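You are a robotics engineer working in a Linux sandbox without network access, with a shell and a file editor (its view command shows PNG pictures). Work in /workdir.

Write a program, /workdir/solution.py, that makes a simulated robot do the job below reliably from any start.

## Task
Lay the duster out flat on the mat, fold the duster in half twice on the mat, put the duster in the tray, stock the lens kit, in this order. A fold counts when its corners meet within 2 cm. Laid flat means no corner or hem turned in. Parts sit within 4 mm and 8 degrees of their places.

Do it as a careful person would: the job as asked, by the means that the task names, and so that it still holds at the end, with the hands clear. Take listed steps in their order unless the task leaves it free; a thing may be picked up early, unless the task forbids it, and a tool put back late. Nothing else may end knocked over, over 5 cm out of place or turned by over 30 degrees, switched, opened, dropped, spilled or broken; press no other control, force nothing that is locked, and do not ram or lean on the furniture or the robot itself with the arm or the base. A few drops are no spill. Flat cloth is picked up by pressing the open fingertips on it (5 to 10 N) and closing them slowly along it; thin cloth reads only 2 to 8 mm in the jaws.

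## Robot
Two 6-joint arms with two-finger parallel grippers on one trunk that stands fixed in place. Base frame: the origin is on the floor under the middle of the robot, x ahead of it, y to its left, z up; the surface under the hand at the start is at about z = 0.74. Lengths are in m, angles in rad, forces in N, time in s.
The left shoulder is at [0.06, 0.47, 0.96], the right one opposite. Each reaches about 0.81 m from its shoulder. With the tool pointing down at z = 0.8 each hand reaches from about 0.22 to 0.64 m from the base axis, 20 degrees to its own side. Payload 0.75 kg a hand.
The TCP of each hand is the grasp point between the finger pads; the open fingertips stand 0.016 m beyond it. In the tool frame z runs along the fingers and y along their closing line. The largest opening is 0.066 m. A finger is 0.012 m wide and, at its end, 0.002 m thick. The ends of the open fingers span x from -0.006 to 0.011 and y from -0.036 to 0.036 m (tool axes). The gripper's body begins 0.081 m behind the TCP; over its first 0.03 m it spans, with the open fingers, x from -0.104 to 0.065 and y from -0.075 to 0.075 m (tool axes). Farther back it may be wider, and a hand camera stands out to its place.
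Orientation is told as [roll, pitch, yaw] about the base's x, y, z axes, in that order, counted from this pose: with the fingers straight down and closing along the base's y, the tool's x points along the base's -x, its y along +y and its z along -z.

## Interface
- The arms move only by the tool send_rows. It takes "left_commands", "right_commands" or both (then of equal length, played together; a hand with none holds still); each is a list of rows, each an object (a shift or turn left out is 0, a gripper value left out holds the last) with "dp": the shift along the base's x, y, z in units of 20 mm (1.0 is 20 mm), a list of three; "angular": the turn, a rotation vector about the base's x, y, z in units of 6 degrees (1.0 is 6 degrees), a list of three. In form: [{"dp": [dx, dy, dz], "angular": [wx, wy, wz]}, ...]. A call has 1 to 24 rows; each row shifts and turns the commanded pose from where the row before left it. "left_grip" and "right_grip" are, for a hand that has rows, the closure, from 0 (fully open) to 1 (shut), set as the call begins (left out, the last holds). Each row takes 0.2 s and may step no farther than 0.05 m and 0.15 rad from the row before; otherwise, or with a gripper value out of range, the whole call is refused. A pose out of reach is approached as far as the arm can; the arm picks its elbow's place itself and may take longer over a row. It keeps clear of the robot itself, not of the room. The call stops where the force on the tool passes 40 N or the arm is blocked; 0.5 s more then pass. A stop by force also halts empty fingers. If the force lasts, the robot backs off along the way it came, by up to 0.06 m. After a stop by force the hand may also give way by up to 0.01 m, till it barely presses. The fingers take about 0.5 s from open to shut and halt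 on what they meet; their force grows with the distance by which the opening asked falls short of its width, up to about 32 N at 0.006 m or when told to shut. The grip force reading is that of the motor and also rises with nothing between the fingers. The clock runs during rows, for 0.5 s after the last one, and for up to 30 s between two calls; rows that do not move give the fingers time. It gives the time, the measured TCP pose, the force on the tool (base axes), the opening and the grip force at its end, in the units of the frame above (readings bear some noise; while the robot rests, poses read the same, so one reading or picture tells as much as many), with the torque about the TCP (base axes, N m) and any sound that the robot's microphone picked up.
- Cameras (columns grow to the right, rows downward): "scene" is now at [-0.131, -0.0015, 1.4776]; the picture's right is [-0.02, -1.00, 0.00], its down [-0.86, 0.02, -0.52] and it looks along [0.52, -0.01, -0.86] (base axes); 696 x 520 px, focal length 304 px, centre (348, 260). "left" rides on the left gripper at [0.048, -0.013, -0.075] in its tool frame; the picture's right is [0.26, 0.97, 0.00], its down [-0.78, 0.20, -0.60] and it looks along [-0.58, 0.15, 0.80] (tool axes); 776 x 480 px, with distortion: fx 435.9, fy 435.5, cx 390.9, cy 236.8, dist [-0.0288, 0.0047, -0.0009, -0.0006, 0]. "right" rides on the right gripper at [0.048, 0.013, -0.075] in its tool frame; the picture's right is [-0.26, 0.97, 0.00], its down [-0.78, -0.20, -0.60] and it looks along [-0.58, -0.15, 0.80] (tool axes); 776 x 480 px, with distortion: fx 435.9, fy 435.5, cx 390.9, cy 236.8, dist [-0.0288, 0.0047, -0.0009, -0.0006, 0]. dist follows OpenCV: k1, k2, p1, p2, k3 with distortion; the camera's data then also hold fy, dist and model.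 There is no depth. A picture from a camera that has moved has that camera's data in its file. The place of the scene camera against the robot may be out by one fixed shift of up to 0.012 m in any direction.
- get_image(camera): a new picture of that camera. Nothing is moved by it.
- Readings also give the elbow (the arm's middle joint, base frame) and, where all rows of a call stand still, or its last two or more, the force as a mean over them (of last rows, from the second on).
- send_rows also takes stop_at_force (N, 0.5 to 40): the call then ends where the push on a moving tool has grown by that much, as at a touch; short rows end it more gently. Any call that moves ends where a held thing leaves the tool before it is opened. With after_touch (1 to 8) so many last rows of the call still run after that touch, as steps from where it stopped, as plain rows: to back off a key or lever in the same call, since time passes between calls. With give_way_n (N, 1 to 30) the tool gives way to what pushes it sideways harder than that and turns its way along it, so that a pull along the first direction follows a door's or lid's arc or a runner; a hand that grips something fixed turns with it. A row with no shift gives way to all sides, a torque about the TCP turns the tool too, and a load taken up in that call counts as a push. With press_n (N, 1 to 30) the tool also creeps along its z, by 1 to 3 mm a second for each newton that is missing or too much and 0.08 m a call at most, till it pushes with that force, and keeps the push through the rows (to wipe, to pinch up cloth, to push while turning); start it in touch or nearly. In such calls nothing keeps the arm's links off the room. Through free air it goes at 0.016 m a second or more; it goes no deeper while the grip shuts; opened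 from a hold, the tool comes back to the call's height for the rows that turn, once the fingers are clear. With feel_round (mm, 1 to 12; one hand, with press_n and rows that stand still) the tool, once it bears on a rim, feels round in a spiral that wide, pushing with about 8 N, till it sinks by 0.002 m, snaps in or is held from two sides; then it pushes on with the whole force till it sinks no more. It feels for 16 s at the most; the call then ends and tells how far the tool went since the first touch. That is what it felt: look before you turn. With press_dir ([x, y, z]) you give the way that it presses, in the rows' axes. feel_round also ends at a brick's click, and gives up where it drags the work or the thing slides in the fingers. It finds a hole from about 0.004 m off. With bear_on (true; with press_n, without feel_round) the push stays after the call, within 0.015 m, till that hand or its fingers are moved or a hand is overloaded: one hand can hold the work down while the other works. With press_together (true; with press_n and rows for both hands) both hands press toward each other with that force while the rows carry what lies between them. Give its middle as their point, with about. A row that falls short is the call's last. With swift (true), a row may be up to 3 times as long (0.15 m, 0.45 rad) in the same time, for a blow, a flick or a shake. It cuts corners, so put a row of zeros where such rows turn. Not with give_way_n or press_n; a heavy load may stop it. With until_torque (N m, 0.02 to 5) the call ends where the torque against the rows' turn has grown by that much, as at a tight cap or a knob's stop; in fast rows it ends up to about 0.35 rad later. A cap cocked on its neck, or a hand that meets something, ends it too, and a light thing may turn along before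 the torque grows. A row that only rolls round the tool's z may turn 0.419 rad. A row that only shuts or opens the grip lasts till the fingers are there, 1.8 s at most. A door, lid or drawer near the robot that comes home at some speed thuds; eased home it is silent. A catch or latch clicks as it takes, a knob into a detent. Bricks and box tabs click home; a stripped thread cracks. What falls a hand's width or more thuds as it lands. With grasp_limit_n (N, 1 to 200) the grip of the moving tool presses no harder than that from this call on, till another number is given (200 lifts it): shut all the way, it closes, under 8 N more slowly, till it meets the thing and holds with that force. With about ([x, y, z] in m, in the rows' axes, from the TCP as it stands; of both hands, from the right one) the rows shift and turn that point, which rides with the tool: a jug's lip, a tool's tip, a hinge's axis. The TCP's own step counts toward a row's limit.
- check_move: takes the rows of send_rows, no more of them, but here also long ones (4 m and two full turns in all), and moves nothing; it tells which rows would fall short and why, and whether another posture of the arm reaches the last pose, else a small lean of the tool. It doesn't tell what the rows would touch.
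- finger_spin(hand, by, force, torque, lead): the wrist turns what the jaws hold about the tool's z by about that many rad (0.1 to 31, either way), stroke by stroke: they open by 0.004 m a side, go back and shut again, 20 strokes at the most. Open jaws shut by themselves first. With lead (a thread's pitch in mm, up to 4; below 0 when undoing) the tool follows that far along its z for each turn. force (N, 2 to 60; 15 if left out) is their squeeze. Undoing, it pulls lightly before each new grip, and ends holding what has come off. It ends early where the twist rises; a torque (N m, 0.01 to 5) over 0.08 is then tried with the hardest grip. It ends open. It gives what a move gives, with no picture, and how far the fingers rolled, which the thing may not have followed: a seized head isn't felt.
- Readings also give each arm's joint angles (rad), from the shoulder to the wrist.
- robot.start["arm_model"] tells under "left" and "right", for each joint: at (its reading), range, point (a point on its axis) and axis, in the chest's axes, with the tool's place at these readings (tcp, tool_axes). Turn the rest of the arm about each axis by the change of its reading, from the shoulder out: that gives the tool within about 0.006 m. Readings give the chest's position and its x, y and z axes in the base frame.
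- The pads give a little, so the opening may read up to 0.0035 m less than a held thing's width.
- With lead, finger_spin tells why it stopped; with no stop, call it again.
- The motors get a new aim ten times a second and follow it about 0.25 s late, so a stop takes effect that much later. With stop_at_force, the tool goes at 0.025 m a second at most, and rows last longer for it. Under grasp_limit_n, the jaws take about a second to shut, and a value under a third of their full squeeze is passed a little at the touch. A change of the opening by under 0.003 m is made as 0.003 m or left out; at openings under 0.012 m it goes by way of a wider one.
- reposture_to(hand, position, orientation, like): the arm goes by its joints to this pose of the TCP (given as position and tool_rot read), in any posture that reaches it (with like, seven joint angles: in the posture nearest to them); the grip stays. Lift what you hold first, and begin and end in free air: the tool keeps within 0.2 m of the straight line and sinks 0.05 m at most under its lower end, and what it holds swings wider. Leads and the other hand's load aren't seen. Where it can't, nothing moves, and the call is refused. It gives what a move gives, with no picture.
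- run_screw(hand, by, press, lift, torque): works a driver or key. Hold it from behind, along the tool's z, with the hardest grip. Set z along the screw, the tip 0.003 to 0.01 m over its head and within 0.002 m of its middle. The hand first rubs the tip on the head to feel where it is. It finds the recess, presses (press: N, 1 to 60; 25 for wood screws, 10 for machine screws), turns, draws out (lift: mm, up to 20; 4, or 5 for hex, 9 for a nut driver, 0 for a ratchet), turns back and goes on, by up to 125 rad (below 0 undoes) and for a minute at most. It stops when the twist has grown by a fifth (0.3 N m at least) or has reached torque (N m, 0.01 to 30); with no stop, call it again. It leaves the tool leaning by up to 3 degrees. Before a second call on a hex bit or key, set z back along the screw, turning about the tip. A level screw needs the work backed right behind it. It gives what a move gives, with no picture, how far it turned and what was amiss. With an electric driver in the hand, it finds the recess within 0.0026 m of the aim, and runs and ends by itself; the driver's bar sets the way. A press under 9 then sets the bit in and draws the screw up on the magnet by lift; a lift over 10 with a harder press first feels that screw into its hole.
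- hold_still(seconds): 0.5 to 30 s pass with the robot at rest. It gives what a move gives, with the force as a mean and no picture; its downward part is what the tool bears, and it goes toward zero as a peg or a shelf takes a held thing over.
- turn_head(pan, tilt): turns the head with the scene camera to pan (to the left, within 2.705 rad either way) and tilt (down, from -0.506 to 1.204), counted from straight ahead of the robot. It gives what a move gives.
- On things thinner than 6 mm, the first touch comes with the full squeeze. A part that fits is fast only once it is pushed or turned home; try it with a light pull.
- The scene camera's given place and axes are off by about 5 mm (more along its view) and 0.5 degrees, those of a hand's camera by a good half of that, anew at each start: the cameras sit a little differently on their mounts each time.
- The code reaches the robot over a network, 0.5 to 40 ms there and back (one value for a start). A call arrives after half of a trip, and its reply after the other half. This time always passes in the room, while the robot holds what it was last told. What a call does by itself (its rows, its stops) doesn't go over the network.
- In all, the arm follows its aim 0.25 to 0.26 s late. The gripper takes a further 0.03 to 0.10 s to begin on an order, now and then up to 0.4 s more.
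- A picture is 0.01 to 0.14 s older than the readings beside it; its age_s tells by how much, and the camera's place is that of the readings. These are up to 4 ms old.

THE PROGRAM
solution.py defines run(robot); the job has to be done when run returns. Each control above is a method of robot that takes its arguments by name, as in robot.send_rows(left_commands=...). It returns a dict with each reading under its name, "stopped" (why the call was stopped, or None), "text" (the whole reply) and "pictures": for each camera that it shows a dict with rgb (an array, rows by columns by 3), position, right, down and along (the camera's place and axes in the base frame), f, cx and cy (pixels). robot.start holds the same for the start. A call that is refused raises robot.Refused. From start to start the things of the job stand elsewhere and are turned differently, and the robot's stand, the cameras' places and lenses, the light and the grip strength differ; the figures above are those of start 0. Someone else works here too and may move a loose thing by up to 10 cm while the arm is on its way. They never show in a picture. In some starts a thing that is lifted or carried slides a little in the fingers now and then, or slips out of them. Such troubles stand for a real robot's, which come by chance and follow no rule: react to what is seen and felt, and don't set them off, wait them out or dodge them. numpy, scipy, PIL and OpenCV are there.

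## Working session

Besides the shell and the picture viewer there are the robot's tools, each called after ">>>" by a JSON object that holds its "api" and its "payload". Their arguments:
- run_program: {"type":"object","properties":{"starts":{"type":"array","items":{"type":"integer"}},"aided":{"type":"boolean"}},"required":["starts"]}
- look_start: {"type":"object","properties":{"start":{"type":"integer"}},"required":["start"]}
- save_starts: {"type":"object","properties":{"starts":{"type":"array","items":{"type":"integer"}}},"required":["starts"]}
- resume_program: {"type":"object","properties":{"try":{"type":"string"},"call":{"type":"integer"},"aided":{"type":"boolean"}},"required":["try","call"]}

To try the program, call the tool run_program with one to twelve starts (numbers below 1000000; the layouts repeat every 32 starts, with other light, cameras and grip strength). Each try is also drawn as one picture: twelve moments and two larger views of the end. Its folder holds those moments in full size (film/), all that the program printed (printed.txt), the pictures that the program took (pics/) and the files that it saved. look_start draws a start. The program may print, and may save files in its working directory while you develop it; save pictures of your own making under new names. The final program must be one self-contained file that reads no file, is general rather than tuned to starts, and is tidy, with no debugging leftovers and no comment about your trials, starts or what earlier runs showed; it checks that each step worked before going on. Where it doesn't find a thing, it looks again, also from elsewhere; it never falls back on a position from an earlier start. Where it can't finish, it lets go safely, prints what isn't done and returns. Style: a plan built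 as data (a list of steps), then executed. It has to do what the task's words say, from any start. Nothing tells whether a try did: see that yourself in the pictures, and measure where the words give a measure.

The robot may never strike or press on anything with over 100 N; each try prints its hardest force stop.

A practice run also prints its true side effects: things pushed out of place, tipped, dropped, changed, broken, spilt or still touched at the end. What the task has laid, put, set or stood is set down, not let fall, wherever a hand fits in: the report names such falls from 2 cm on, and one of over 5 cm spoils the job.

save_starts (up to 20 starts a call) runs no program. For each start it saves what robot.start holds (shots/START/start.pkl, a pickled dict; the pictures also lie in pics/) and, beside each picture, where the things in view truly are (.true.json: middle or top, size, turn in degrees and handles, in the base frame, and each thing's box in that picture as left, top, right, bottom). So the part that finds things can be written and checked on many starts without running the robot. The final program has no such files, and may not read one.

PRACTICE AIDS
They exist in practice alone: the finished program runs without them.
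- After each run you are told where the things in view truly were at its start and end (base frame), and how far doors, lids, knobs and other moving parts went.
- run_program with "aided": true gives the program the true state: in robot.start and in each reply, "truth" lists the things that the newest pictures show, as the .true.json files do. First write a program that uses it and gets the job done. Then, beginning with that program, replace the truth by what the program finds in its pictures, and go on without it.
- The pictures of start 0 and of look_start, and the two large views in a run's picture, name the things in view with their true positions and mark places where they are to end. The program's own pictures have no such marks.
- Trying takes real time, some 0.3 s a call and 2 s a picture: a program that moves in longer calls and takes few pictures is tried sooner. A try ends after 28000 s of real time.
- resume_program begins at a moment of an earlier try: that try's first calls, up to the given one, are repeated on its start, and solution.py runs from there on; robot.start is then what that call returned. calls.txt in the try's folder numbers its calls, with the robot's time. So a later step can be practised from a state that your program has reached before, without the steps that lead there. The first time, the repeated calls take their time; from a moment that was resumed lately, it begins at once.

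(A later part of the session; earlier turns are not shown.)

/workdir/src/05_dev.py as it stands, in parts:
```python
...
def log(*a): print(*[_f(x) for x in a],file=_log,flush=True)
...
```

```bash
cd /workdir; cut -c1-330 runs/031_start1/log.txt | grep -v '  pic'; python3 dev/m.py 031 4 440 h,s,v
```

```text
calibrated [0.461, 0.189] [[[0.05, -0.12, 0.11], [-8.3, 0.6, 5.0]], ['left', [1.33, -0.38, 0.01, -2.41, 1.55, -2.09], [6.1, -0.4, -6.5]], ['right', [0.02, -0.58, 0.73, 0.16, -0.22, -0.05], [4.1, 0.7, -1.0]]] rms
  > 1 242.2 l [0.248, 0.45, 1.05] [-10, 10, 0] F[1.9, -0.8, 1.2] w0.0198/0.0 r [0.25, -0.331, 1.051] [30, 9, 5] F[1.5, 0.4, 1.1] w0.0201/0.0  
TOP once A=0.0504 [[[0.284, 0.158, 0.746], [0.287, 0.159, 0.747], [0.6, 0.158, 0.743], [0.599, 0.158, 0.742]], 0.5, 0.753]
SHEET once [[0.601, 0.16], [0.603, 0.004], [0.279, 0.004], [0.279, 0.16]] [0.156, 0.324, 0.157, 0.322] [0.006, 0.001, 0.007, 0.005] 0.0045 [[2, 2], [2, 154], [0, 154], [0, 5]]
  > 3 245.4 r [0.443, -0.069, 0.813] [90, 0, 25] F[-0.2, 0.6, 2.1] w0.066/0.1  
BORDER [0.442, 0.004] [0.442, 0.011]
  > 5 247.4 r [0.439, 0.017, 0.772] [90, 0, 24] F[-2.6, -2.2, 1.2] w0.048/0.0  
  > 6 248.1 r [0.44, 0.02, 0.771] [91, 0, 25] F[-0.4, 0.3, 0.2] w0.048/0.1  
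  > 7 248.8 r [0.442, 0.014, 0.763] [90, 0, 25] F[1.6, 2.0, 0.6] w0.048/0.0  
  > 8 249.5 r [0.441, 0.013, 0.763] [90, 0, 25] F[-0.9, 0.1, 2.0] w0.048/0.2  
  > 9 250.2 r [0.442, 0.015, 0.769] [90, 0, 25] F[-3.9, -2.6, 0.8] w0.048/0.1  
  > 10 252.6 r [0.449, 0.016, 0.764] [91, 4, 26] F[-0.6, -1.2, 5.7] w0.048/0.2  
  > 11 253.9 r [0.451, 0.016, 0.764] [89, -3, 26] F[-3.3, -4.9, 8.0] w0.048/0.2  
  > 12 255.0 r [0.452, 0.018, 0.763] [89, 0, 26] F[0.4, -0.3, 9.9] w0.0477/0.0  
  > 13 256.1 r [0.452, 0.017, 0.763] [89, 0, 26] F[1.7, 0.6, 8.5] w0.0477/0.0  
level {'right': -0.3044} {'right': [-0.1337, 0.7483]}
  > 15 261.6 r [0.45, 0.019, 0.763] [90, 1, 26] F[-0.6, -1.0, 8.8] w0.0022/6.9  
  > 16 262.4 r [0.449, 0.018, 0.763] [90, 0, 26] F[4.8, 4.6, 2.5] w0.0019/6.5  
PINCH right 0.048 [90.0, 25] 0.0019 [2, 182]
  > 18 267.7 l [0.343, 0.341, 0.959] [133, 3, -11] F[-1.5, 0.7, -1.0] w0.0657/0.0  
  > 19 270.3 l [0.371, 0.308, 0.929] [-184, 13, -22] F[-2.5, 1.4, -0.9] w0.0657/0.1  SHORT roached as far as the arm can: row 10 (row 10: joint 6 at its end (1 is at the shoulder); short by 0.003 m and 0.07 rad) right_position: [0.4498, 0.0174, 0.7604
  > 20 275.6 l [0.275, 0.421, 1.032] [25, 7, -3] F[-0.9, 0.9, 0.5] w0.0657/0.0  
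  > 21 280.9 l [0.365, 0.311, 0.942] [-198, 19, -23] F[2.2, -1.9, -0.4] w0.0657/0.1  
  > 22 282.2 l [0.372, 0.304, 0.932] [-184, 16, -23] F[-2.3, 1.1, -1.4] w0.0657/0.2  SHORT pproached as far as the arm can: row 4 (row 4: joint 6 at its end (1 is at the shoulder); short by 0.003 m and 0.087 rad) right_position: [0.4494, 0.0167, 0.760
  > 23 287.6 l [0.294, 0.402, 1.018] [49, 6, -5] F[-0.3, 0.6, 0.5] w0.0657/0.1  
  > 24 292.9 l [0.375, 0.305, 0.935] [-184, 16, -23] F[-1.6, 0.8, -1.4] w0.0657/0.2  SHORT roached as far as the arm can: row 24 (row 24: joint 6 at its end (1 is at the shoulder); short by 0.003 m and 0.105 rad) right_position: [0.4491, 0.0164, 0.760
  > 25 298.2 l [0.302, 0.388, 1.005] [67, 5, -7] F[-1.3, 0.2, -0.4] w0.0657/0.0  
  > 26 302.9 l [0.375, 0.305, 0.933] [-184, 14, -23] F[-1.8, 0.8, -0.4] w0.0657/0.0  SHORT roached as far as the arm can: row 21 (row 21: joint 6 at its end (1 is at the shoulder); short by 0.003 m and 0.07 rad) right_position: [0.449, 0.016, 0.7608] 
  > 27 308.3 l [0.314, 0.374, 0.992] [85, 5, -9] F[-1.8, 1.7, -1.0] w0.0657/0.1  
  > 28 312.4 l [0.375, 0.305, 0.932] [-184, 15, -23] F[-1.5, 0.5, 0.1] w0.0657/0.1  SHORT roached as far as the arm can: row 18 (row 18: joint 6 at its end (1 is at the shoulder); short by 0.003 m and 0.07 rad) right_position: [0.4489, 0.0159, 0.7608
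  > 29 317.8 l [0.33, 0.355, 0.978] [109, 4, -11] F[-1.6, 1.9, -0.8] w0.0657/0.2  
  > 30 321.1 l [0.373, 0.305, 0.934] [-184, 15, -23] F[-1.5, 1.0, -0.8] w0.0657/0.1  SHORT roached as far as the arm can: row 14 (row 14: joint 6 at its end (1 is at the shoulder); short by 0.003 m and 0.087 rad) right_position: [0.4488, 0.0158, 0.760
  > 31 326.4 l [0.345, 0.341, 0.966] [127, 4, -13] F[-2.5, 1.4, 0.3] w0.0657/0.1  
  > 32 329.1 l [0.375, 0.304, 0.933] [-183, 16, -23] F[-2.7, 1.6, -1.2] w0.0657/0.2  SHORT roached as far as the arm can: row 11 (row 11: joint 6 at its end (1 is at the shoulder); short by 0.003 m and 0.087 rad) right_position: [0.4487, 0.0158, 0.760
  > 33 334.6 l [0.363, 0.321, 0.956] [150, 6, -16] F[-0.2, 0.3, 0.4] w0.0657/0.1  
  > 34 336.6 l [0.375, 0.305, 0.933] [-184, 14, -23] F[-2.6, 1.5, -1.0] w0.0657/0.1  SHORT pproached as far as the arm can: row 7 (row 7: joint 6 at its end (1 is at the shoulder); short by 0.003 m and 0.07 rad) right_position: [0.4487, 0.0157, 0.7609
  > 35 341.9 l [0.366, 0.31, 0.944] [-197, 19, -24] F[2.6, -1.6, -0.1] w0.0657/0.0  
  > 36 343.2 l [0.372, 0.304, 0.933] [-184, 16, -23] F[-1.4, 1.3, -0.9] w0.0657/0.1  SHORT pproached as far as the arm can: row 4 (row 4: joint 6 at its end (1 is at the shoulder); short by 0.003 m and 0.087 rad) right_position: [0.4487, 0.0157, 0.760
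  > 37 348.5 l [0.374, 0.305, 0.932] [-184, 16, -23] F[-1.6, 1.4, -0.2] w0.0657/0.1  SHORT roached as far as the arm can: row 24 (row 24: joint 6 at its end (1 is at the shoulder); short by 0.003 m and 0.105 rad) right_position: [0.4487, 0.0156, 0.760
  > 38 353.2 l [0.374, 0.303, 0.934] [-184, 15, -23] F[-2.7, 2.1, -0.5] w0.0657/0.1  SHORT roached as far as the arm can: row 21 (row 21: joint 6 at its end (1 is at the shoulder); short by 0.003 m and 0.087 rad) right_position: [0.4487, 0.0156, 0.760
  > 39 357.4 l [0.372, 0.304, 0.933] [-184, 16, -23] F[-1.6, 0.7, -0.5] w0.0657/0.1  SHORT roached as far as the arm can: row 18 (row 18: joint 6 at its end (1 is at the shoulder); short by 0.003 m and 0.087 rad) right_position: [0.4487, 0.0156, 0.760
  > 40 360.7 l [0.375, 0.304, 0.933] [-184, 16, -23] F[-1.6, 1.7, -0.2] w0.0657/0.0  SHORT roached as far as the arm can: row 14 (row 14: joint 6 at its end (1 is at the shoulder); short by 0.003 m and 0.105 rad) right_position: [0.4487, 0.0156, 0.760
  > 41 363.4 l [0.374, 0.304, 0.933] [-184, 15, -23] F[-2.0, 1.0, -0.6] w0.0657/0.1  SHORT roached as far as the arm can: row 11 (row 11: joint 6 at its end (1 is at the shoulder); short by 0.003 m and 0.07 rad) right_position: [0.4487, 0.0156, 0.7609
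  > 42 365.1 l [0.373, 0.304, 0.934] [-184, 16, -23] F[-2.5, 1.5, 0.4] w0.0657/0.0  SHORT pproached as far as the arm can: row 6 (row 6: joint 6 at its end (1 is at the shoulder); short by 0.003 m and 0.105 rad) right_position: [0.4487, 0.0156, 0.760
  > 43 366.4 l [0.373, 0.303, 0.932] [-184, 16, -23] F[-2.0, 1.0, -0.7] w0.0657/0.0  SHORT pproached as far as the arm can: row 4 (row 4: joint 6 at its end (1 is at the shoulder); short by 0.003 m and 0.087 rad) right_position: [0.4487, 0.0156, 0.760
  > 44 367.2 l [0.373, 0.303, 0.932] [-184, 15, -23] F[-2.3, 0.6, -1.1] w0.0657/0.2  SHORT pproached as far as the arm can: row 1 (row 1: joint 6 at its end (1 is at the shoulder); short by 0.005 m and 0.105 rad) right_position: [0.4487, 0.0156, 0.760
  > 45 367.9 l [0.374, 0.302, 0.931] [-183, 14, -23] F[-2.0, -0.1, -1.2] w0.0657/0.1  SHORT pproached as far as the arm can: row 1 (row 1: joint 6 at its end (1 is at the shoulder); short by 0.007 m and 0.105 rad) right_position: [0.4487, 0.0156, 0.760
  > 46 368.6 l [0.375, 0.303, 0.93] [-183, 14, -23] F[-2.4, 0.4, 0.9] w0.0657/0.1  SHORT pproached as far as the arm can: row 1 (row 1: joint 6 at its end (1 is at the shoulder); short by 0.007 m and 0.122 rad) right_position: [0.4487, 0.0156, 0.760
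  > 47 369.3 l [0.376, 0.303, 0.929] [-182, 14, -24] F[-2.4, 0.7, -1.0] w0.0657/0.1  SHORT pproached as far as the arm can: row 1 (row 1: joint 6 at its end (1 is at the shoulder); short by 0.009 m and 0.122 rad) right_position: [0.4487, 0.0156, 0.760
  > 48 370.0 l [0.376, 0.303, 0.928] [-182, 14, -24] F[-2.4, 0.5, -0.3] w0.0657/0.1  SHORT pproached as far as the arm can: row 1 (row 1: joint 6 at its end (1 is at the shoulder); short by 0.008 m and 0.122 rad) right_position: [0.4487, 0.0156, 0.760
  > 49 370.7 l [0.378, 0.303, 0.927] [-180, 14, -24] F[-2.9, -0.3, 0.0] w0.0657/0.1  SHORT pproached as far as the arm can: row 1 (row 1: joint 6 at its end (1 is at the shoulder); short by 0.008 m and 0.122 rad) right_position: [0.4487, 0.0156, 0.760
  > 50 371.5 l [0.378, 0.303, 0.926] [-180, 13, -24] F[-3.0, 0.6, 0.0] w0.0657/0.0  SHORT pproached as far as the arm can: row 1 (row 1: joint 6 at its end (1 is at the shoulder); short by 0.009 m and 0.122 rad) right_position: [0.4487, 0.0156, 0.760
  > 51 372.2 l [0.38, 0.303, 0.925] [-179, 13, -24] F[-2.4, -0.2, -0.4] w0.0657/0.1  SHORT pproached as far as the arm can: row 1 (row 1: joint 6 at its end (1 is at the shoulder); short by 0.009 m and 0.122 rad) right_position: [0.4487, 0.0156, 0.760
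  > 52 372.9 l [0.38, 0.303, 0.923] [-179, 13, -25] F[-2.3, 0.1, -0.2] w0.0657/0.1  SHORT pproached as far as the arm can: row 1 (row 1: joint 6 at its end (1 is at the shoulder); short by 0.01 m and 0.122 rad) right_position: [0.4487, 0.0156, 0.7607
BORDER [0.442, 0.16] [0.442, 0.159]
  > 54 374.3 l [0.383, 0.305, 0.918] [-170, 18, -27] F[-3.1, 1.8, -1.3] w0.0477/0.1  SHORT pproached as far as the arm can: row 4 (row 4: joint 6 at its end (1 is at the shoulder); short by 0.004 m and 0.122 rad) right_position: [0.4487, 0.0156, 0.760
  > 55 375.0 l [0.382, 0.304, 0.916] [-170, 18, -27] F[-2.3, 0.4, 0.3] w0.0477/0.1  SHORT pproached as far as the arm can: row 1 (row 1: joint 6 at its end (1 is at the shoulder); short by 0.005 m and 0.105 rad) right_position: [0.4487, 0.0156, 0.760
  > 56 375.8 l [0.382, 0.304, 0.916] [-169, 18, -27] F[-2.0, 0.9, -0.1] w0.0477/0.1  SHORT pproached as far as the arm can: row 1 (row 1: joint 6 at its end (1 is at the shoulder); short by 0.004 m and 0.122 rad) right_position: [0.4487, 0.0156, 0.760
  > 57 376.5 l [0.383, 0.303, 0.916] [-169, 18, -28] F[-2.0, -0.4, 0.1] w0.0477/0.1  SHORT pproached as far as the arm can: row 1 (row 1: joint 6 at its end (1 is at the shoulder); short by 0.003 m and 0.105 rad) right_position: [0.4487, 0.0156, 0.760
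  > 58 377.2 l [0.384, 0.303, 0.916] [-168, 18, -28] F[-1.5, 0.8, 0.2] w0.0477/0.1  SHORT pproached as far as the arm can: row 1 (row 1: joint 6 at its end (1 is at the shoulder); short by 0.003 m and 0.122 rad) right_position: [0.4487, 0.0156, 0.760
  > 59 378.0 l [0.384, 0.304, 0.915] [-167, 18, -28] F[-1.6, -0.8, 1.0] w0.0477/0.0  SHORT pproached as far as the arm can: row 1 (row 1: joint 6 at its end (1 is at the shoulder); short by 0.004 m and 0.122 rad) right_position: [0.4487, 0.0156, 0.760
  > 60 378.7 l [0.385, 0.304, 0.915] [-166, 18, -28] F[-1.2, 0.7, 1.0] w0.0477/0.2  SHORT pproached as far as the arm can: row 1 (row 1: joint 6 at its end (1 is at the shoulder); short by 0.004 m and 0.122 rad) right_position: [0.4487, 0.0156, 0.760
  > 61 379.4 l [0.386, 0.304, 0.915] [-165, 18, -29] F[-0.1, -0.2, 1.6] w0.0477/0.1  SHORT pproached as far as the arm can: row 1 (row 1: joint 6 at its end (1 is at the shoulder); short by 0.004 m and 0.122 rad) right_position: [0.4487, 0.0156, 0.760
  > 62 380.2 l [0.388, 0.303, 0.915] [-164, 19, -29] F[0.4, -0.9, 1.4] w0.0477/0.1  SHORT pproached as far as the arm can: row 1 (row 1: joint 6 at its end (1 is at the shoulder); short by 0.004 m and 0.122 rad) right_position: [0.4487, 0.0156, 0.760
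  > 63 380.9 l [0.388, 0.305, 0.913] [-163, 18, -29] F[-0.9, -0.3, 0.4] w0.0477/0.1  SHORT pproached as far as the arm can: row 1 (row 1: joint 6 at its end (1 is at the shoulder); short by 0.004 m and 0.122 rad) right_position: [0.4487, 0.0156, 0.760
  > 64 381.6 l [0.389, 0.303, 0.912] [-162, 19, -29] F[0.8, -0.8, 0.8] w0.0477/0.0  SHORT pproached as far as the arm can: row 1 (row 1: joint 6 at its end (1 is at the shoulder); short by 0.004 m and 0.122 rad) right_position: [0.4487, 0.0156, 0.760
  > 65 382.4 l [0.389, 0.304, 0.911] [-161, 19, -29] F[0.7, -0.1, 1.3] w0.0477/0.1  SHORT pproached as far as the arm can: row 1 (row 1: joint 6 at its end (1 is at the shoulder); short by 0.003 m and 0.122 rad) right_position: [0.4487, 0.0156, 0.760
  > 66 383.1 l [0.39, 0.305, 0.91] [-160, 19, -30] F[0.2, -0.5, 1.8] w0.0477/0.2  SHORT pproached as far as the arm can: row 1 (row 1: joint 6 at its end (1 is at the shoulder); short by 0.004 m and 0.122 rad) right_position: [0.4487, 0.0156, 0.760
  > 67 383.8 l [0.39, 0.305, 0.909] [-159, 19, -30] F[0.5, -0.5, 0.6] w0.0477/0.0  SHORT pproached as far as the arm can: row 1 (row 1: joint 6 at its end (1 is at the shoulder); short by 0.004 m and 0.122 rad) right_position: [0.4487, 0.0156, 0.760
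  > 68 384.6 l [0.39, 0.305, 0.907] [-158, 19, -30] F[0.3, -0.1, 1.8] w0.0477/0.0  SHORT pproached as far as the arm can: row 1 (row 1: joint 6 at its end (1 is at the shoulder); short by 0.004 m and 0.122 rad) right_position: [0.4487, 0.0156, 0.760
  > 69 385.4 l [0.391, 0.305, 0.906] [-156, 20, -31] F[0.6, -0.5, 1.9] w0.0477/0.0  SHORT pproached as far as the arm can: row 1 (row 1: joint 6 at its end (1 is at the shoulder); short by 0.003 m and 0.122 rad) right_position: [0.4487, 0.0156, 0.760
  > 70 386.1 l [0.391, 0.305, 0.905] [-156, 20, -30] F[0.5, 0.4, 1.3] w0.0477/0.0  SHORT pproached as far as the arm can: row 1 (row 1: joint 6 at its end (1 is at the shoulder); short by 0.004 m and 0.122 rad) right_position: [0.4487, 0.0156, 0.760
  > 71 391.4 l [0.408, 0.232, 0.84] [49, 5, -24] F[-2.4, 1.9, 1.8] w0.0477/0.1  
  > 72 396.7 l [0.426, 0.187, 0.793] [-177, 5, -27] F[-2.2, 1.5, -0.3] w0.0477/0.0  SHORT roached as far as the arm can: row 24 (row 24: joint 6 at its end (1 is at the shoulder); short by 0.003 m and 0.087 rad) right_position: [0.4487, 0.0156, 0.760
  > 73 402.2 l [0.417, 0.212, 0.835] [84, 4, -25] F[-2.5, 1.7, 0.9] w0.0477/0.1  
  > 74 406.3 l [0.429, 0.177, 0.801] [-178, 6, -28] F[-1.9, 3.0, 1.7] w0.0477/0.0  SHORT roached as far as the arm can: row 18 (row 18: joint 6 at its end (1 is at the shoulder); short by 0.004 m and 0.105 rad) right_position: [0.4487, 0.0156, 0.760
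  > 75 411.6 l [0.42, 0.206, 0.829] [102, 3, -25] F[-2.0, 1.1, 0.5] w0.0477/0.0  
  > 76 415.1 l [0.429, 0.181, 0.801] [-177, 6, -27] F[-1.5, 1.3, 1.4] w0.0477/0.1  SHORT roached as far as the arm can: row 15 (row 15: joint 6 at its end (1 is at the shoulder); short by 0.004 m and 0.105 rad) right_position: [0.4487, 0.0156, 0.760
  > 77 420.6 l [0.423, 0.197, 0.821] [126, 3, -25] F[-2.5, 1.9, 0.6] w0.0477/0.2  
  > 78 423.3 l [0.428, 0.179, 0.801] [-177, 6, -28] F[-2.8, 2.9, 1.4] w0.0477/0.0  SHORT roached as far as the arm can: row 11 (row 11: joint 6 at its end (1 is at the shoulder); short by 0.003 m and 0.087 rad) right_position: [0.4487, 0.0156, 0.760
  > 79 428.6 l [0.424, 0.192, 0.816] [-216, 3, -25] F[-2.4, 1.0, 0.5] w0.0477/0.1  
  > 80 430.7 l [0.429, 0.18, 0.801] [-178, 6, -27] F[-2.3, 2.2, 1.5] w0.0477/0.2  SHORT pproached as far as the arm can: row 8 (row 8: joint 6 at its end (1 is at the shoulder); short by 0.003 m and 0.087 rad) right_position: [0.4487, 0.0155, 0.760
  > 81 436.0 l [0.432, 0.182, 0.814] [-199, 5, -27] F[-0.1, -0.1, 1.0] w0.0477/0.0  
  > 82 437.5 l [0.429, 0.178, 0.802] [-178, 5, -28] F[-2.3, 1.5, 0.5] w0.0477/0.0  SHORT pproached as far as the arm can: row 5 (row 5: joint 6 at its end (1 is at the shoulder); short by 0.003 m and 0.087 rad) right_position: [0.4487, 0.0155, 0.760
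< truncated lines 85-294 >
...ion: [0.4485, 0.0154, 0.762
  > 295 759.1 l [0.442, 0.156, 0.771] [-163, 6, -33] F[5.3, -4.2, 5.3] w0.0465/0.1  SHORT pproached as far as the arm can: row 1 (row 1: joint 6 at its end (1 is at the shoulder); short by 0.001 m and 0.122 rad) right_position: [0.4485, 0.0154, 0.762
  > 296 759.9 l [0.443, 0.157, 0.771] [-160, 7, -34] F[6.8, -5.1, 6.3] w0.0465/0.0  SHORT pproached as far as the arm can: row 1 (row 1: joint 6 at its end (1 is at the shoulder); short by 0.002 m and 0.105 rad) right_position: [0.4485, 0.0154, 0.762
  > 297 760.6 l [0.444, 0.157, 0.771] [-159, 7, -34] F[5.4, -5.0, 5.8] w0.0465/0.0  SHORT pproached as far as the arm can: row 1 (row 1: joint 6 at its end (1 is at the shoulder); short by 0.002 m and 0.105 rad) right_position: [0.4485, 0.0154, 0.762
  > 298 761.3 l [0.444, 0.158, 0.772] [-156, 7, -35] F[6.2, -5.4, 7.2] w0.0462/0.0  SHORT pproached as far as the arm can: row 1 (row 1: joint 6 at its end (1 is at the shoulder); short by 0.001 m and 0.122 rad) right_position: [0.4485, 0.0154, 0.762
  > 299 762.0 l [0.444, 0.158, 0.772] [-156, 8, -35] F[6.8, -5.0, 7.1] w0.0462/0.1  SHORT pproached as far as the arm can: row 1 (row 1: joint 6 at its end (1 is at the shoulder); short by 0.001 m and 0.122 rad) right_position: [0.4485, 0.0154, 0.762
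  > 300 762.8 l [0.445, 0.16, 0.772] [-152, 8, -36] F[7.5, -6.1, 9.1] w0.0462/0.1  SHORT pproached as far as the arm can: row 1 (row 1: joint 6 at its end (1 is at the shoulder); short by 0.002 m and 0.105 rad) right_position: [0.4485, 0.0154, 0.762
  > 301 763.5 l [0.445, 0.16, 0.772] [-149, 9, -36] F[7.7, -5.9, 7.2] w0.0459/0.1  SHORT pproached as far as the arm can: row 1 (row 1: joint 6 at its end (1 is at the shoulder); short by 0.002 m and 0.105 rad) right_position: [0.4485, 0.0154, 0.762
  > 302 764.2 l [0.446, 0.161, 0.772] [-147, 10, -37] F[8.4, -4.9, 8.3] w0.0459/0.1  SHORT pproached as far as the arm can: row 1 (row 1: joint 6 at its end (1 is at the shoulder); short by 0.002 m and 0.105 rad) right_position: [0.4485, 0.0154, 0.762
  > 303 765.0 l [0.446, 0.162, 0.772] [-146, 10, -37] F[8.1, -4.5, 7.8] w0.0459/0.0  SHORT pproached as far as the arm can: row 1 (row 1: joint 6 at its end (1 is at the shoulder); short by 0.002 m and 0.105 rad) right_position: [0.4485, 0.0154, 0.762
  > 304 765.7 l [0.446, 0.163, 0.772] [-142, 11, -38] F[8.3, -4.4, 10.0] w0.0459/0.0  SHORT pproached as far as the arm can: row 1 (row 1: joint 6 at its end (1 is at the shoulder); short by 0.002 m and 0.105 rad) right_position: [0.4485, 0.0154, 0.762
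  > 305 766.4 l [0.447, 0.163, 0.772] [-140, 12, -38] F[8.2, -4.4, 9.2] w0.0459/0.1  SHORT pproached as far as the arm can: row 1 (row 1: joint 6 at its end (1 is at the shoulder); short by 0.002 m and 0.105 rad) right_position: [0.4485, 0.0154, 0.762
  > 306 767.2 l [0.448, 0.164, 0.772] [-138, 12, -38] F[8.6, -5.5, 10.6] w0.0456/0.0  SHORT pproached as far as the arm can: row 1 (row 1: joint 6 at its end (1 is at the shoulder); short by 0.001 m and 0.105 rad) right_position: [0.4485, 0.0154, 0.762
  > 307 769.7 l [0.422, 0.16, 0.771] [-207, 4, -38] F[1.0, 0.1, 0.9] w0.0477/0.1 stopped in row 10 (left hand): the force on the tool passed its limit at 41 N (the readings are from 
  > 308 772.5 l [0.431, 0.167, 0.771] [-150, 7, -36] F[1.4, 0.9, 3.1] w0.044/0.1  SHORT roached as far as the arm can: row 11 (row 11: joint 6 at its end (1 is at the shoulder); short by 0.004 m and 0.122 rad) right_position: [0.4485, 0.0154, 0.762
  > 309 773.2 l [0.43, 0.166, 0.772] [-150, 6, -37] F[0.8, 2.2, 2.9] w0.0446/0.2  SHORT pproached as far as the arm can: row 1 (row 1: joint 6 at its end (1 is at the shoulder); short by 0.004 m and 0.087 rad) right_position: [0.4485, 0.0154, 0.762
  > 310 774.0 l [0.43, 0.166, 0.772] [-149, 7, -37] F[2.2, 2.8, 3.8] w0.0446/0.1  SHORT pproached as far as the arm can: row 1 (row 1: joint 6 at its end (1 is at the shoulder); short by 0.003 m and 0.105 rad) right_position: [0.4485, 0.0153, 0.762
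  > 311 774.7 l [0.43, 0.166, 0.772] [-147, 7, -37] F[2.0, 3.1, 5.2] w0.0446/0.1  SHORT pproached as far as the arm can: row 1 (row 1: joint 6 at its end (1 is at the shoulder); short by 0.003 m and 0.105 rad) right_position: [0.4485, 0.0153, 0.762
  > 312 775.4 l [0.432, 0.166, 0.772] [-144, 8, -38] F[0.6, 5.5, 9.9] w0.0443/0.1  SHORT pproached as far as the arm can: row 1 (row 1: joint 6 at its end (1 is at the shoulder); short by 0.002 m and 0.105 rad) right_position: [0.4485, 0.0153, 0.762
  > 313 776.1 l [0.432, 0.167, 0.772] [-143, 8, -38] F[3.2, 3.1, 9.2] w0.0443/0.1  SHORT pproached as far as the arm can: row 1 (row 1: joint 6 at its end (1 is at the shoulder); short by 0.002 m and 0.105 rad) right_position: [0.4485, 0.0153, 0.762
  > 314 777.0 l [0.432, 0.167, 0.771] [-141, 9, -39] F[2.6, 3.3, 9.9] w0.044/0.1  SHORT pproached as far as the arm can: row 1 (row 1: joint 6 at its end (1 is at the shoulder); short by 0.002 m and 0.122 rad) right_position: [0.4485, 0.0153, 0.762
  > 315 777.7 l [0.433, 0.168, 0.772] [-139, 9, -39] F[4.2, 2.6, 11.0] w0.0437/0.1  SHORT pproached as far as the arm can: row 1 (row 1: joint 6 at its end (1 is at the shoulder); short by 0.002 m and 0.105 rad) right_position: [0.4485, 0.0153, 0.762
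  > 316 778.4 l [0.434, 0.168, 0.772] [-137, 10, -39] F[4.2, 4.6, 9.4] w0.0437/0.0  SHORT pproached as far as the arm can: row 1 (row 1: joint 6 at its end (1 is at the shoulder); short by 0.002 m and 0.105 rad) right_position: [0.4485, 0.0153, 0.762
  > 317 779.2 l [0.434, 0.168, 0.772] [-135, 11, -40] F[3.4, 2.3, 10.5] w0.0437/0.0  SHORT pproached as far as the arm can: row 1 (row 1: joint 6 at its end (1 is at the shoulder); short by 0.002 m and 0.105 rad) right_position: [0.4485, 0.0153, 0.762
  > 318 779.9 l [0.434, 0.169, 0.772] [-135, 11, -40] F[5.1, 1.9, 10.9] w0.0437/0.0  SHORT pproached as far as the arm can: row 1 (row 1: joint 6 at its end (1 is at the shoulder); short by 0.002 m and 0.122 rad) right_position: [0.4485, 0.0153, 0.762
  > 319 780.6 l [0.435, 0.169, 0.771] [-131, 12, -40] F[6.2, 1.6, 11.4] w0.0434/0.1  SHORT pproached as far as the arm can: row 1 (row 1: joint 6 at its end (1 is at the shoulder); short by 0.002 m and 0.105 rad) right_position: [0.4485, 0.0153, 0.762
  > 320 781.3 l [0.436, 0.17, 0.771] [-129, 13, -40] F[6.2, 3.0, 11.9] w0.0434/0.0  SHORT pproached as far as the arm can: row 1 (row 1: joint 6 at its end (1 is at the shoulder); short by 0.003 m and 0.105 rad) right_position: [0.4485, 0.0153, 0.762
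  > 321 782.1 l [0.436, 0.171, 0.771] [-126, 13, -40] F[8.2, 1.4, 9.6] w0.0431/0.0  SHORT pproached as far as the arm can: row 1 (row 1: joint 6 at its end (1 is at the shoulder); short by 0.001 m and 0.105 rad) right_position: [0.4485, 0.0153, 0.762
  > 322 782.8 l [0.436, 0.171, 0.771] [-124, 14, -41] F[7.7, 2.1, 10.3] w0.0431/0.1  SHORT pproached as far as the arm can: row 1 (row 1: joint 6 at its end (1 is at the shoulder); short by 0.002 m and 0.105 rad) right_position: [0.4485, 0.0153, 0.762
  > 323 783.5 l [0.437, 0.172, 0.771] [-121, 15, -41] F[7.9, 0.5, 10.4] w0.0431/0.0  SHORT pproached as far as the arm can: row 1 (row 1: joint 6 at its end (1 is at the shoulder); short by 0.002 m and 0.105 rad) right_position: [0.4485, 0.0153, 0.762
  > 324 784.2 l [0.438, 0.173, 0.771] [-118, 16, -41] F[8.2, -0.2, 11.5] w0.0428/0.1  SHORT pproached as far as the arm can: row 1 (row 1: joint 6 at its end (1 is at the shoulder); short by 0.002 m and 0.105 rad) right_position: [0.4485, 0.0153, 0.762
  > 325 785.0 l [0.438, 0.174, 0.771] [-114, 17, -41] F[8.6, 2.4, 13.1] w0.0428/0.1  SHORT pproached as far as the arm can: row 1 (row 1: joint 6 at its end (1 is at the shoulder); short by 0.002 m and 0.105 rad) right_position: [0.4485, 0.0153, 0.761
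  > 326 785.7 l [0.439, 0.175, 0.771] [-112, 18, -41] F[10.3, 0.4, 12.1] w0.0428/0.1  SHORT pproached as far as the arm can: row 1 (row 1: joint 6 at its end (1 is at the shoulder); short by 0.002 m and 0.105 rad) right_position: [0.4485, 0.0153, 0.761
  > 327 787.9 l [0.419, 0.165, 0.772] [-170, 9, -42] F[0.3, 0.2, 0.2] w0.045/0.1 stopped in row 9 (left hand): the force on the tool passed its limit at 42 N (the readings are from  
  > 328 789.5 l [0.422, 0.169, 0.772] [-149, 5, -37] F[-1.8, 0.7, 2.1] w0.0446/0.0  SHORT pproached as far as the arm can: row 5 (row 5: joint 6 at its end (1 is at the shoulder); short by 0.003 m and 0.105 rad) right_position: [0.4486, 0.0152, 0.761
  > 329 790.2 l [0.422, 0.169, 0.771] [-149, 5, -37] F[-1.1, 1.1, 1.4] w0.0446/0.1  SHORT pproached as far as the arm can: row 1 (row 1: joint 6 at its end (1 is at the shoulder); short by 0.004 m and 0.087 rad) right_position: [0.4486, 0.0152, 0.761
  > 330 790.9 l [0.423, 0.168, 0.772] [-148, 5, -38] F[0.0, -0.2, 0.7] w0.045/0.0  SHORT pproached as far as the arm can: row 1 (row 1: joint 6 at its end (1 is at the shoulder); short by 0.003 m and 0.105 rad) right_position: [0.4486, 0.0152, 0.761
  > 331 791.6 l [0.423, 0.167, 0.772] [-145, 6, -38] F[-1.2, 4.6, 7.6] w0.0446/0.1  SHORT pproached as far as the arm can: row 1 (row 1: joint 6 at its end (1 is at the shoulder); short by 0.002 m and 0.07 rad) right_position: [0.4486, 0.0152, 0.7619
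  > 332 792.4 l [0.424, 0.167, 0.772] [-144, 6, -39] F[-0.9, 3.4, 7.6] w0.0446/0.0  SHORT pproached as far as the arm can: row 1 (row 1: joint 6 at its end (1 is at the shoulder); short by 0.002 m and 0.105 rad) right_position: [0.4486, 0.0152, 0.761
  > 333 793.1 l [0.425, 0.169, 0.772] [-139, 8, -40] F[-0.1, 4.3, 9.2] w0.0443/0.1  SHORT pproached as far as the arm can: row 1 (row 1: joint 6 at its end (1 is at the shoulder); short by 0.002 m and 0.07 rad) right_position: [0.4486, 0.0152, 0.7619
  > 334 793.8 l [0.426, 0.169, 0.772] [-137, 8, -40] F[2.1, 2.8, 7.4] w0.0443/0.0  SHORT pproached as far as the arm can: row 1 (row 1: joint 6 at its end (1 is at the shoulder); short by 0.002 m and 0.105 rad) right_position: [0.4486, 0.0152, 0.761
  > 335 794.5 l [0.426, 0.169, 0.772] [-135, 9, -40] F[1.9, 3.2, 8.5] w0.044/0.1  SHORT pproached as far as the arm can: row 1 (row 1: joint 6 at its end (1 is at the shoulder); short by 0.001 m and 0.105 rad) right_position: [0.4486, 0.0152, 0.761
  > 336 795.3 l [0.427, 0.17, 0.772] [-132, 10, -41] F[3.5, 2.5, 8.6] w0.044/0.1  SHORT pproached as far as the arm can: row 1 (row 1: joint 6 at its end (1 is at the shoulder); short by 0.002 m and 0.105 rad) right_position: [0.4486, 0.0152, 0.761
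  > 337 796.0 l [0.427, 0.171, 0.772] [-131, 10, -41] F[2.8, 1.6, 9.6] w0.044/0.1  SHORT pproached as far as the arm can: row 1 (row 1: joint 6 at its end (1 is at the shoulder); short by 0.002 m and 0.122 rad) right_position: [0.4486, 0.0152, 0.761
  > 338 796.7 l [0.428, 0.171, 0.772] [-129, 11, -41] F[3.9, 2.0, 8.2] w0.0437/0.1  SHORT pproached as far as the arm can: row 1 (row 1: joint 6 at its end (1 is at the shoulder); short by 0.002 m and 0.105 rad) right_position: [0.4486, 0.0152, 0.761
  > 339 797.5 l [0.428, 0.171, 0.771] [-127, 12, -41] F[3.7, 2.6, 10.0] w0.0437/0.0  SHORT pproached as far as the arm can: row 1 (row 1: joint 6 at its end (1 is at the shoulder); short by 0.002 m and 0.105 rad) right_position: [0.4486, 0.0152, 0.761
  > 340 798.2 l [0.429, 0.172, 0.772] [-124, 12, -42] F[3.6, 2.4, 10.3] w0.0437/0.0  SHORT pproached as far as the arm can: row 1 (row 1: joint 6 at its end (1 is at the shoulder); short by 0.002 m and 0.122 rad) right_position: [0.4486, 0.0152, 0.761
  > 341 798.9 l [0.429, 0.173, 0.771] [-122, 13, -42] F[4.0, 2.0, 9.7] w0.0437/0.1  SHORT pproached as far as the arm can: row 1 (row 1: joint 6 at its end (1 is at the shoulder); short by 0.002 m and 0.105 rad) right_position: [0.4486, 0.0152, 0.761
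  > 342 799.6 l [0.43, 0.174, 0.771] [-118, 14, -42] F[5.3, 3.0, 11.5] w0.0434/0.1  SHORT pproached as far as the arm can: row 1 (row 1: joint 6 at its end (1 is at the shoulder); short by 0.002 m and 0.105 rad) right_position: [0.4486, 0.0152, 0.761
  > 343 800.4 l [0.431, 0.174, 0.771] [-117, 15, -42] F[5.5, 2.0, 10.2] w0.0434/0.0  SHORT pproached as far as the arm can: row 1 (row 1: joint 6 at its end (1 is at the shoulder); short by 0.002 m and 0.105 rad) right_position: [0.4486, 0.0152, 0.761
  > 344 801.1 l [0.431, 0.175, 0.771] [-114, 16, -43] F[5.3, 1.7, 11.4] w0.0434/0.1  SHORT pproached as far as the arm can: row 1 (row 1: joint 6 at its end (1 is at the shoulder); short by 0.002 m and 0.105 rad) right_position: [0.4486, 0.0152, 0.761
  > 345 801.8 l [0.432, 0.176, 0.77] [-110, 17, -43] F[5.5, 1.1, 10.3] w0.0434/0.1  SHORT pproached as far as the arm can: row 1 (row 1: joint 6 at its end (1 is at the shoulder); short by 0.002 m and 0.105 rad) right_position: [0.4486, 0.0152, 0.761
  > 346 802.5 l [0.432, 0.177, 0.77] [-109, 18, -43] F[5.9, 2.6, 12.6] w0.0431/0.1  SHORT pproached as far as the arm can: row 1 (row 1: joint 6 at its end (1 is at the shoulder); short by 0.002 m and 0.105 rad) right_position: [0.4486, 0.0152, 0.761
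  > 347 804.6 l [0.416, 0.167, 0.773] [-159, 11, -44] F[0.3, 0.9, 0.2] w0.045/0.0 stopped in row 8 (left hand): the force on the tool passed its limit at 47 N (the readings are from  
Traceback (most recent call last):
  File "solution.py", line 32, in run
    try: fn(Spy(robot))
         ~~^^^^^^^^^^^^
  File "solution.py", line 1116, in run
    rig,mat=resumed(robot); fold_twice(rig,mat); sheet_seen(rig,mat,'twice'); sv(rig)
                            ~~~~~~~~~~^^^^^^^^^
  File "solution.py", line 1095, in fold_twice
    if close_on(rig, {"left": hem - 0.004 * across}, wrists, 0.048, lift=0.012):
       ~~~~~~~~^^^^^^^^^^^^^^^^^^^^^^^^^^^^^^^^^^^^^^^^^^^^^^^^^^^^^^^^^^^^^^^^
  File "solution.py", line 627, in close_on
    press_level(rig, spots)
    ~~~~~~~~~~~^^^^^^^^^^^^
  File "solution.py", line 531, in press_level
    one = rock(rig, dict.fromkeys(hands, -4), 7)
  File "solution.py", line 524, in rock
    rig.send({hand: [(still, at(towards(rig.pose(hand)[3]), 0) * np.radians(roll - roll_of(rig, hand)) / 2)] * 2
    ~~~~~~~~^^^^^^^^^^^^^^^^^^^^^^^^^^^^^^^^^^^^^^^^^^^^^^^^^^^^^^^^^^^^^^^^^^^^^^^^^^^^^^^^^^^^^^^^^^^^^^^^^^^^
  File "solution.py", line 388, in send
    self.state = self.robot.send_rows(**commands, **options)
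                 ~~~~~~~~~~~~~~~~~~~~^^^^^^^^^^^^^^^^^^^^^^^
  File "solution.py", line 28, in f
    _calls[0]+=1; o=getattr(s._r,k)(**kw); s._t(o); return o
                    ~~~~~~~~~~~~~~~^^^^^^
Refused: row 1 steps farther than a row can; nothing moved

(1760, 774)
```

View /workdir/pics/a.png

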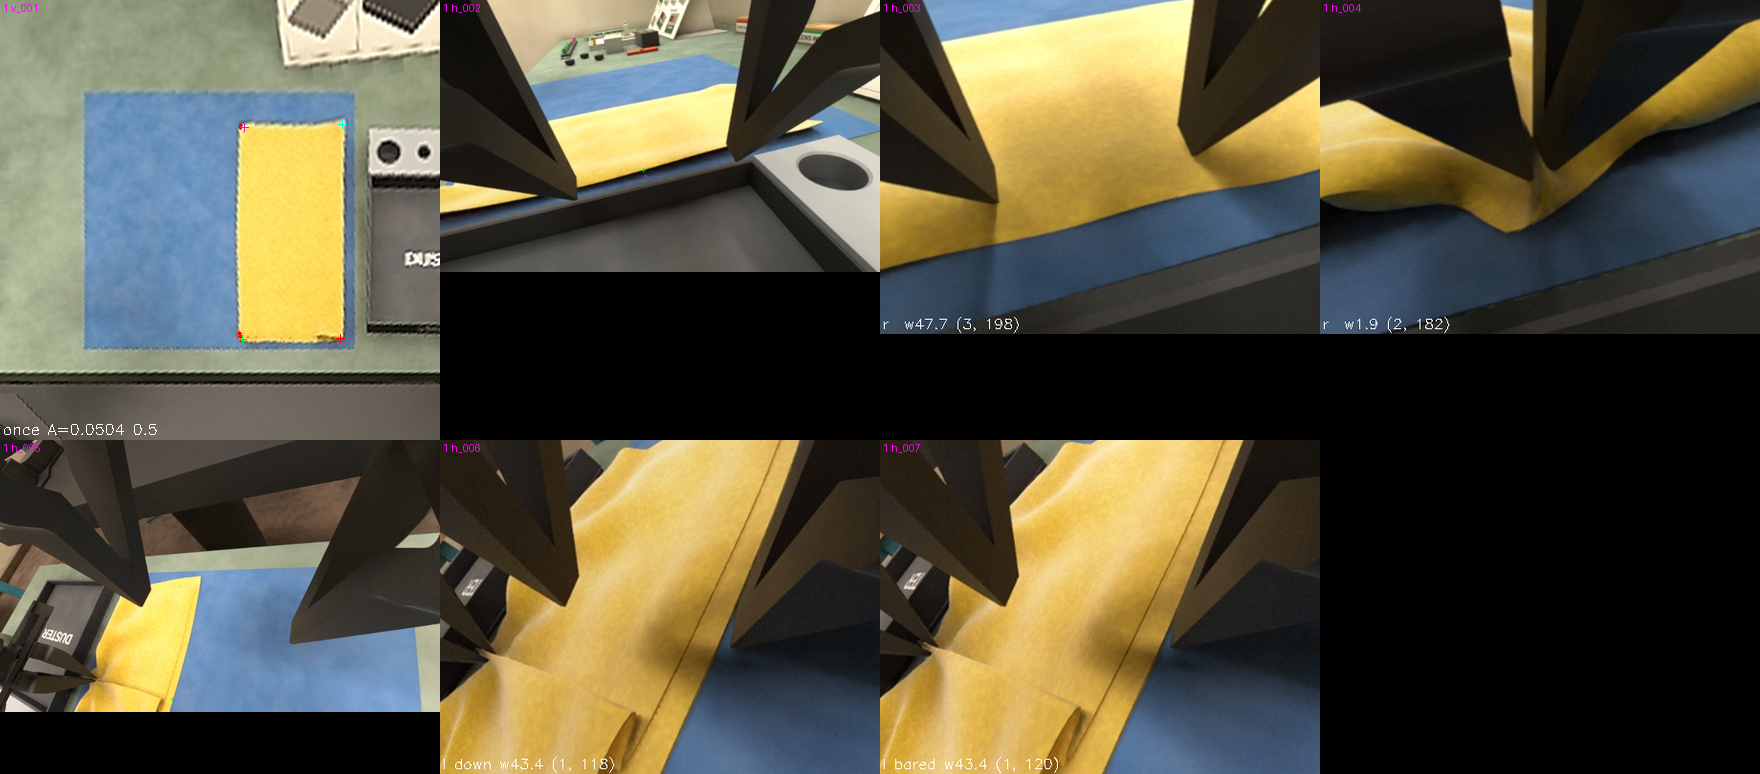

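```bash
cd /workdir; cat > dev/slide.py <<'E'
import re,glob,sys,numpy as np,ast
R=[]
for f in sorted(glob.glob('runs/0[23]*/log.txt')):
    L=[l for l in open(f)]
    rows=[]
    for l in L:
        if l.startswith('  >'):
            t=float(l.split()[2]); d={m[0]:(np.array(eval(m[1])),np.array(eval(m[2])),np.array(eval(m[3]))) for m in re.findall(r'([lr]) (\[[^\]]*\]) (\[[^\]]*\]) F(\[[^\]]*\])',l)}
            rows.append((t,d))
        elif l.startswith('level'):
            for k in range(len(rows)-1,max(0,len(rows)-6),-1):
                if 2.25<rows[k][0]-rows[k-1][0]<2.65:
                    for h in rows[k][1]:
                        if h in rows[k-1][1] and h in rows[-1][1]:
                            a,b,c=rows[k-1][1][h],rows[k][1][h],rows[-1][1][h]
                            sh=np.array([0.06,0.47 if h=='l' else -0.47]); u=a[0][:2]-sh; r=np.linalg.norm(u); u/=r; M=np.array([u,[-u[1],u[0]]])
                            R.append([h=='l',r,*(M@a[2][:2]),*(M@(b[0]-a[0])[:2]*1000),*(M@(c[0]-a[0])[:2]*1000),np.linalg.norm(a[1][1:])])
                    break
R=np.array(R); print(len(R)); np.set_printoptions(precision=2,suppress=True)
for hh in (1,0):
  Q=R[R[:,0]==hh]
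  for i,n in ((0,'radial'),(1,'tang')):
    for j in (4,6):
        A=np.c_[np.ones(len(Q)),Q[:,2+i],Q[:,8]]; c=np.linalg.lstsq(A,Q[:,j+i],rcond=None)[0]
        print(hh,n,j,'mean',Q[:,j+i].mean().round(1),'sd',Q[:,j+i].std().round(1),'fit',c,'res',(Q[:,j+i]-A@c).std().round(1))
E
python3 dev/slide.py
```

```text
127
1 radial 4 mean 1.9 sd 3.1 fit [ 1.14 -0.5   0.03] res 2.8
1 radial 6 mean 2.1 sd 3.0 fit [ 1.09 -0.63  0.08] res 2.5
1 tang 4 mean -1.3 sd 2.1 fit [-1.15 -0.02 -0.1 ] res 2.0
1 tang 6 mean -0.5 sd 2.4 fit [-0.2  -0.09 -0.17] res 2.1
0 radial 4 mean 0.9 sd 3.9 fit [-1.12 -0.11  0.12] res 3.5
0 radial 6 mean 1.7 sd 5.1 fit [-0.96 -0.2   0.15] res 4.7
0 tang 4 mean -3.6 sd 4.9 fit [-1.82 -1.78 -0.04] res 3.8
0 tang 6 mean -1.5 sd 5.8 fit [ 1.73 -1.08 -0.17] res 5.1
```

```bash
cd /workdir; python3 - <<'E'
import re,glob,numpy as np,ast
for f in sorted(glob.glob('runs/02[124]*/log.txt')):
    d={'left':[],'right':[]}
    for l in open(f):
        if l.startswith('level'):
            a,b=l[6:].split('} {'); a=ast.literal_eval(a+'}'); b=ast.literal_eval('{'+b)
            for h in a: d[h].append((a[h],(b[h][1]-0.741)*1000))
    print(f[5:16],*[f"{h}: {np.array(v)[:,0].round(1).tolist()} z{np.median(np.array(v)[:,1]):.1f}" for h,v in d.items() if v])
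E
```

```text
021_start1/ left: [0.0, -0.1, 0.2, 1.3, 1.0] z1.7 right: [-1.3, 3.0] z6.9
021_start12 left: [0.2, -0.6, 0.0, -0.1, 3.0, -0.0] z-0.2 right: [-0.5, -0.5] z6.1
021_start2/ left: [-3.0, 0.1, -0.1, -0.3] z0.7 right: [-0.1, -0.9] z-0.9
021_start30 left: [1.0, 1.6, 0.4, 0.1] z-0.5 right: [0.7, -0.1, 1.8] z6.2
021_start5/ left: [-2.4] z1.9
021_start8/ left: [-2.2] z1.2
022_start0/ left: [0.2, 0.5, 0.3, -0.1, -0.2, -0.0] z2.0 right: [1.1, 1.6, 0.1, 0.1, 0.7] z-0.6
022_start1/ left: [-0.2, 0.3] z3.1 right: [-0.3, -0.6] z5.3
022_start12 left: [2.0, -0.1, 3.0, 0.3, 0.7, -0.5, 0.1] z-0.3 right: [0.2, 0.2, 3.0, -0.6] z4.8
022_start2/ left: [-2.9, 3.0, 0.1, 0.1] z-13.4 right: [3.0, 1.7, 1.7, 3.0, 1.4, 1.7, -2.9, 0.4, 1.1, 3.0, 3.0, 3.0, 3.0, 3.0, 3.0, 3.0, 3.0, 3.0, 3.0, 3.0, 3.0, 3.0, 3.0, 3.0, 3.0, 3.0, 3.0, 3.0] z51.5
022_start30 left: [1.0, 0.1, 1.0, 0.6] z-0.9 right: [-0.4, 1.2] z6.9
022_start4/ left: [-0.7, 0.9, 0.3, -0.0, 0.6, 0.4] z0.8 right: [2.2, 0.6, -0.9, 0.9, 3.0, 3.0, 3.0, -0.1, 0.6] z6.7
022_start5/ left: [-2.2, -0.2, 0.2] z2.2 right: [1.5] z3.9
022_start8/ left: [-3.0, 3.0, 0.3, -0.1] z0.1 right: [0.6, -3.0, 2.1, -0.1] z7.6
024_start1/ left: [0.1, -0.1] z3.0 right: [0.1, -2.6] z6.2
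```

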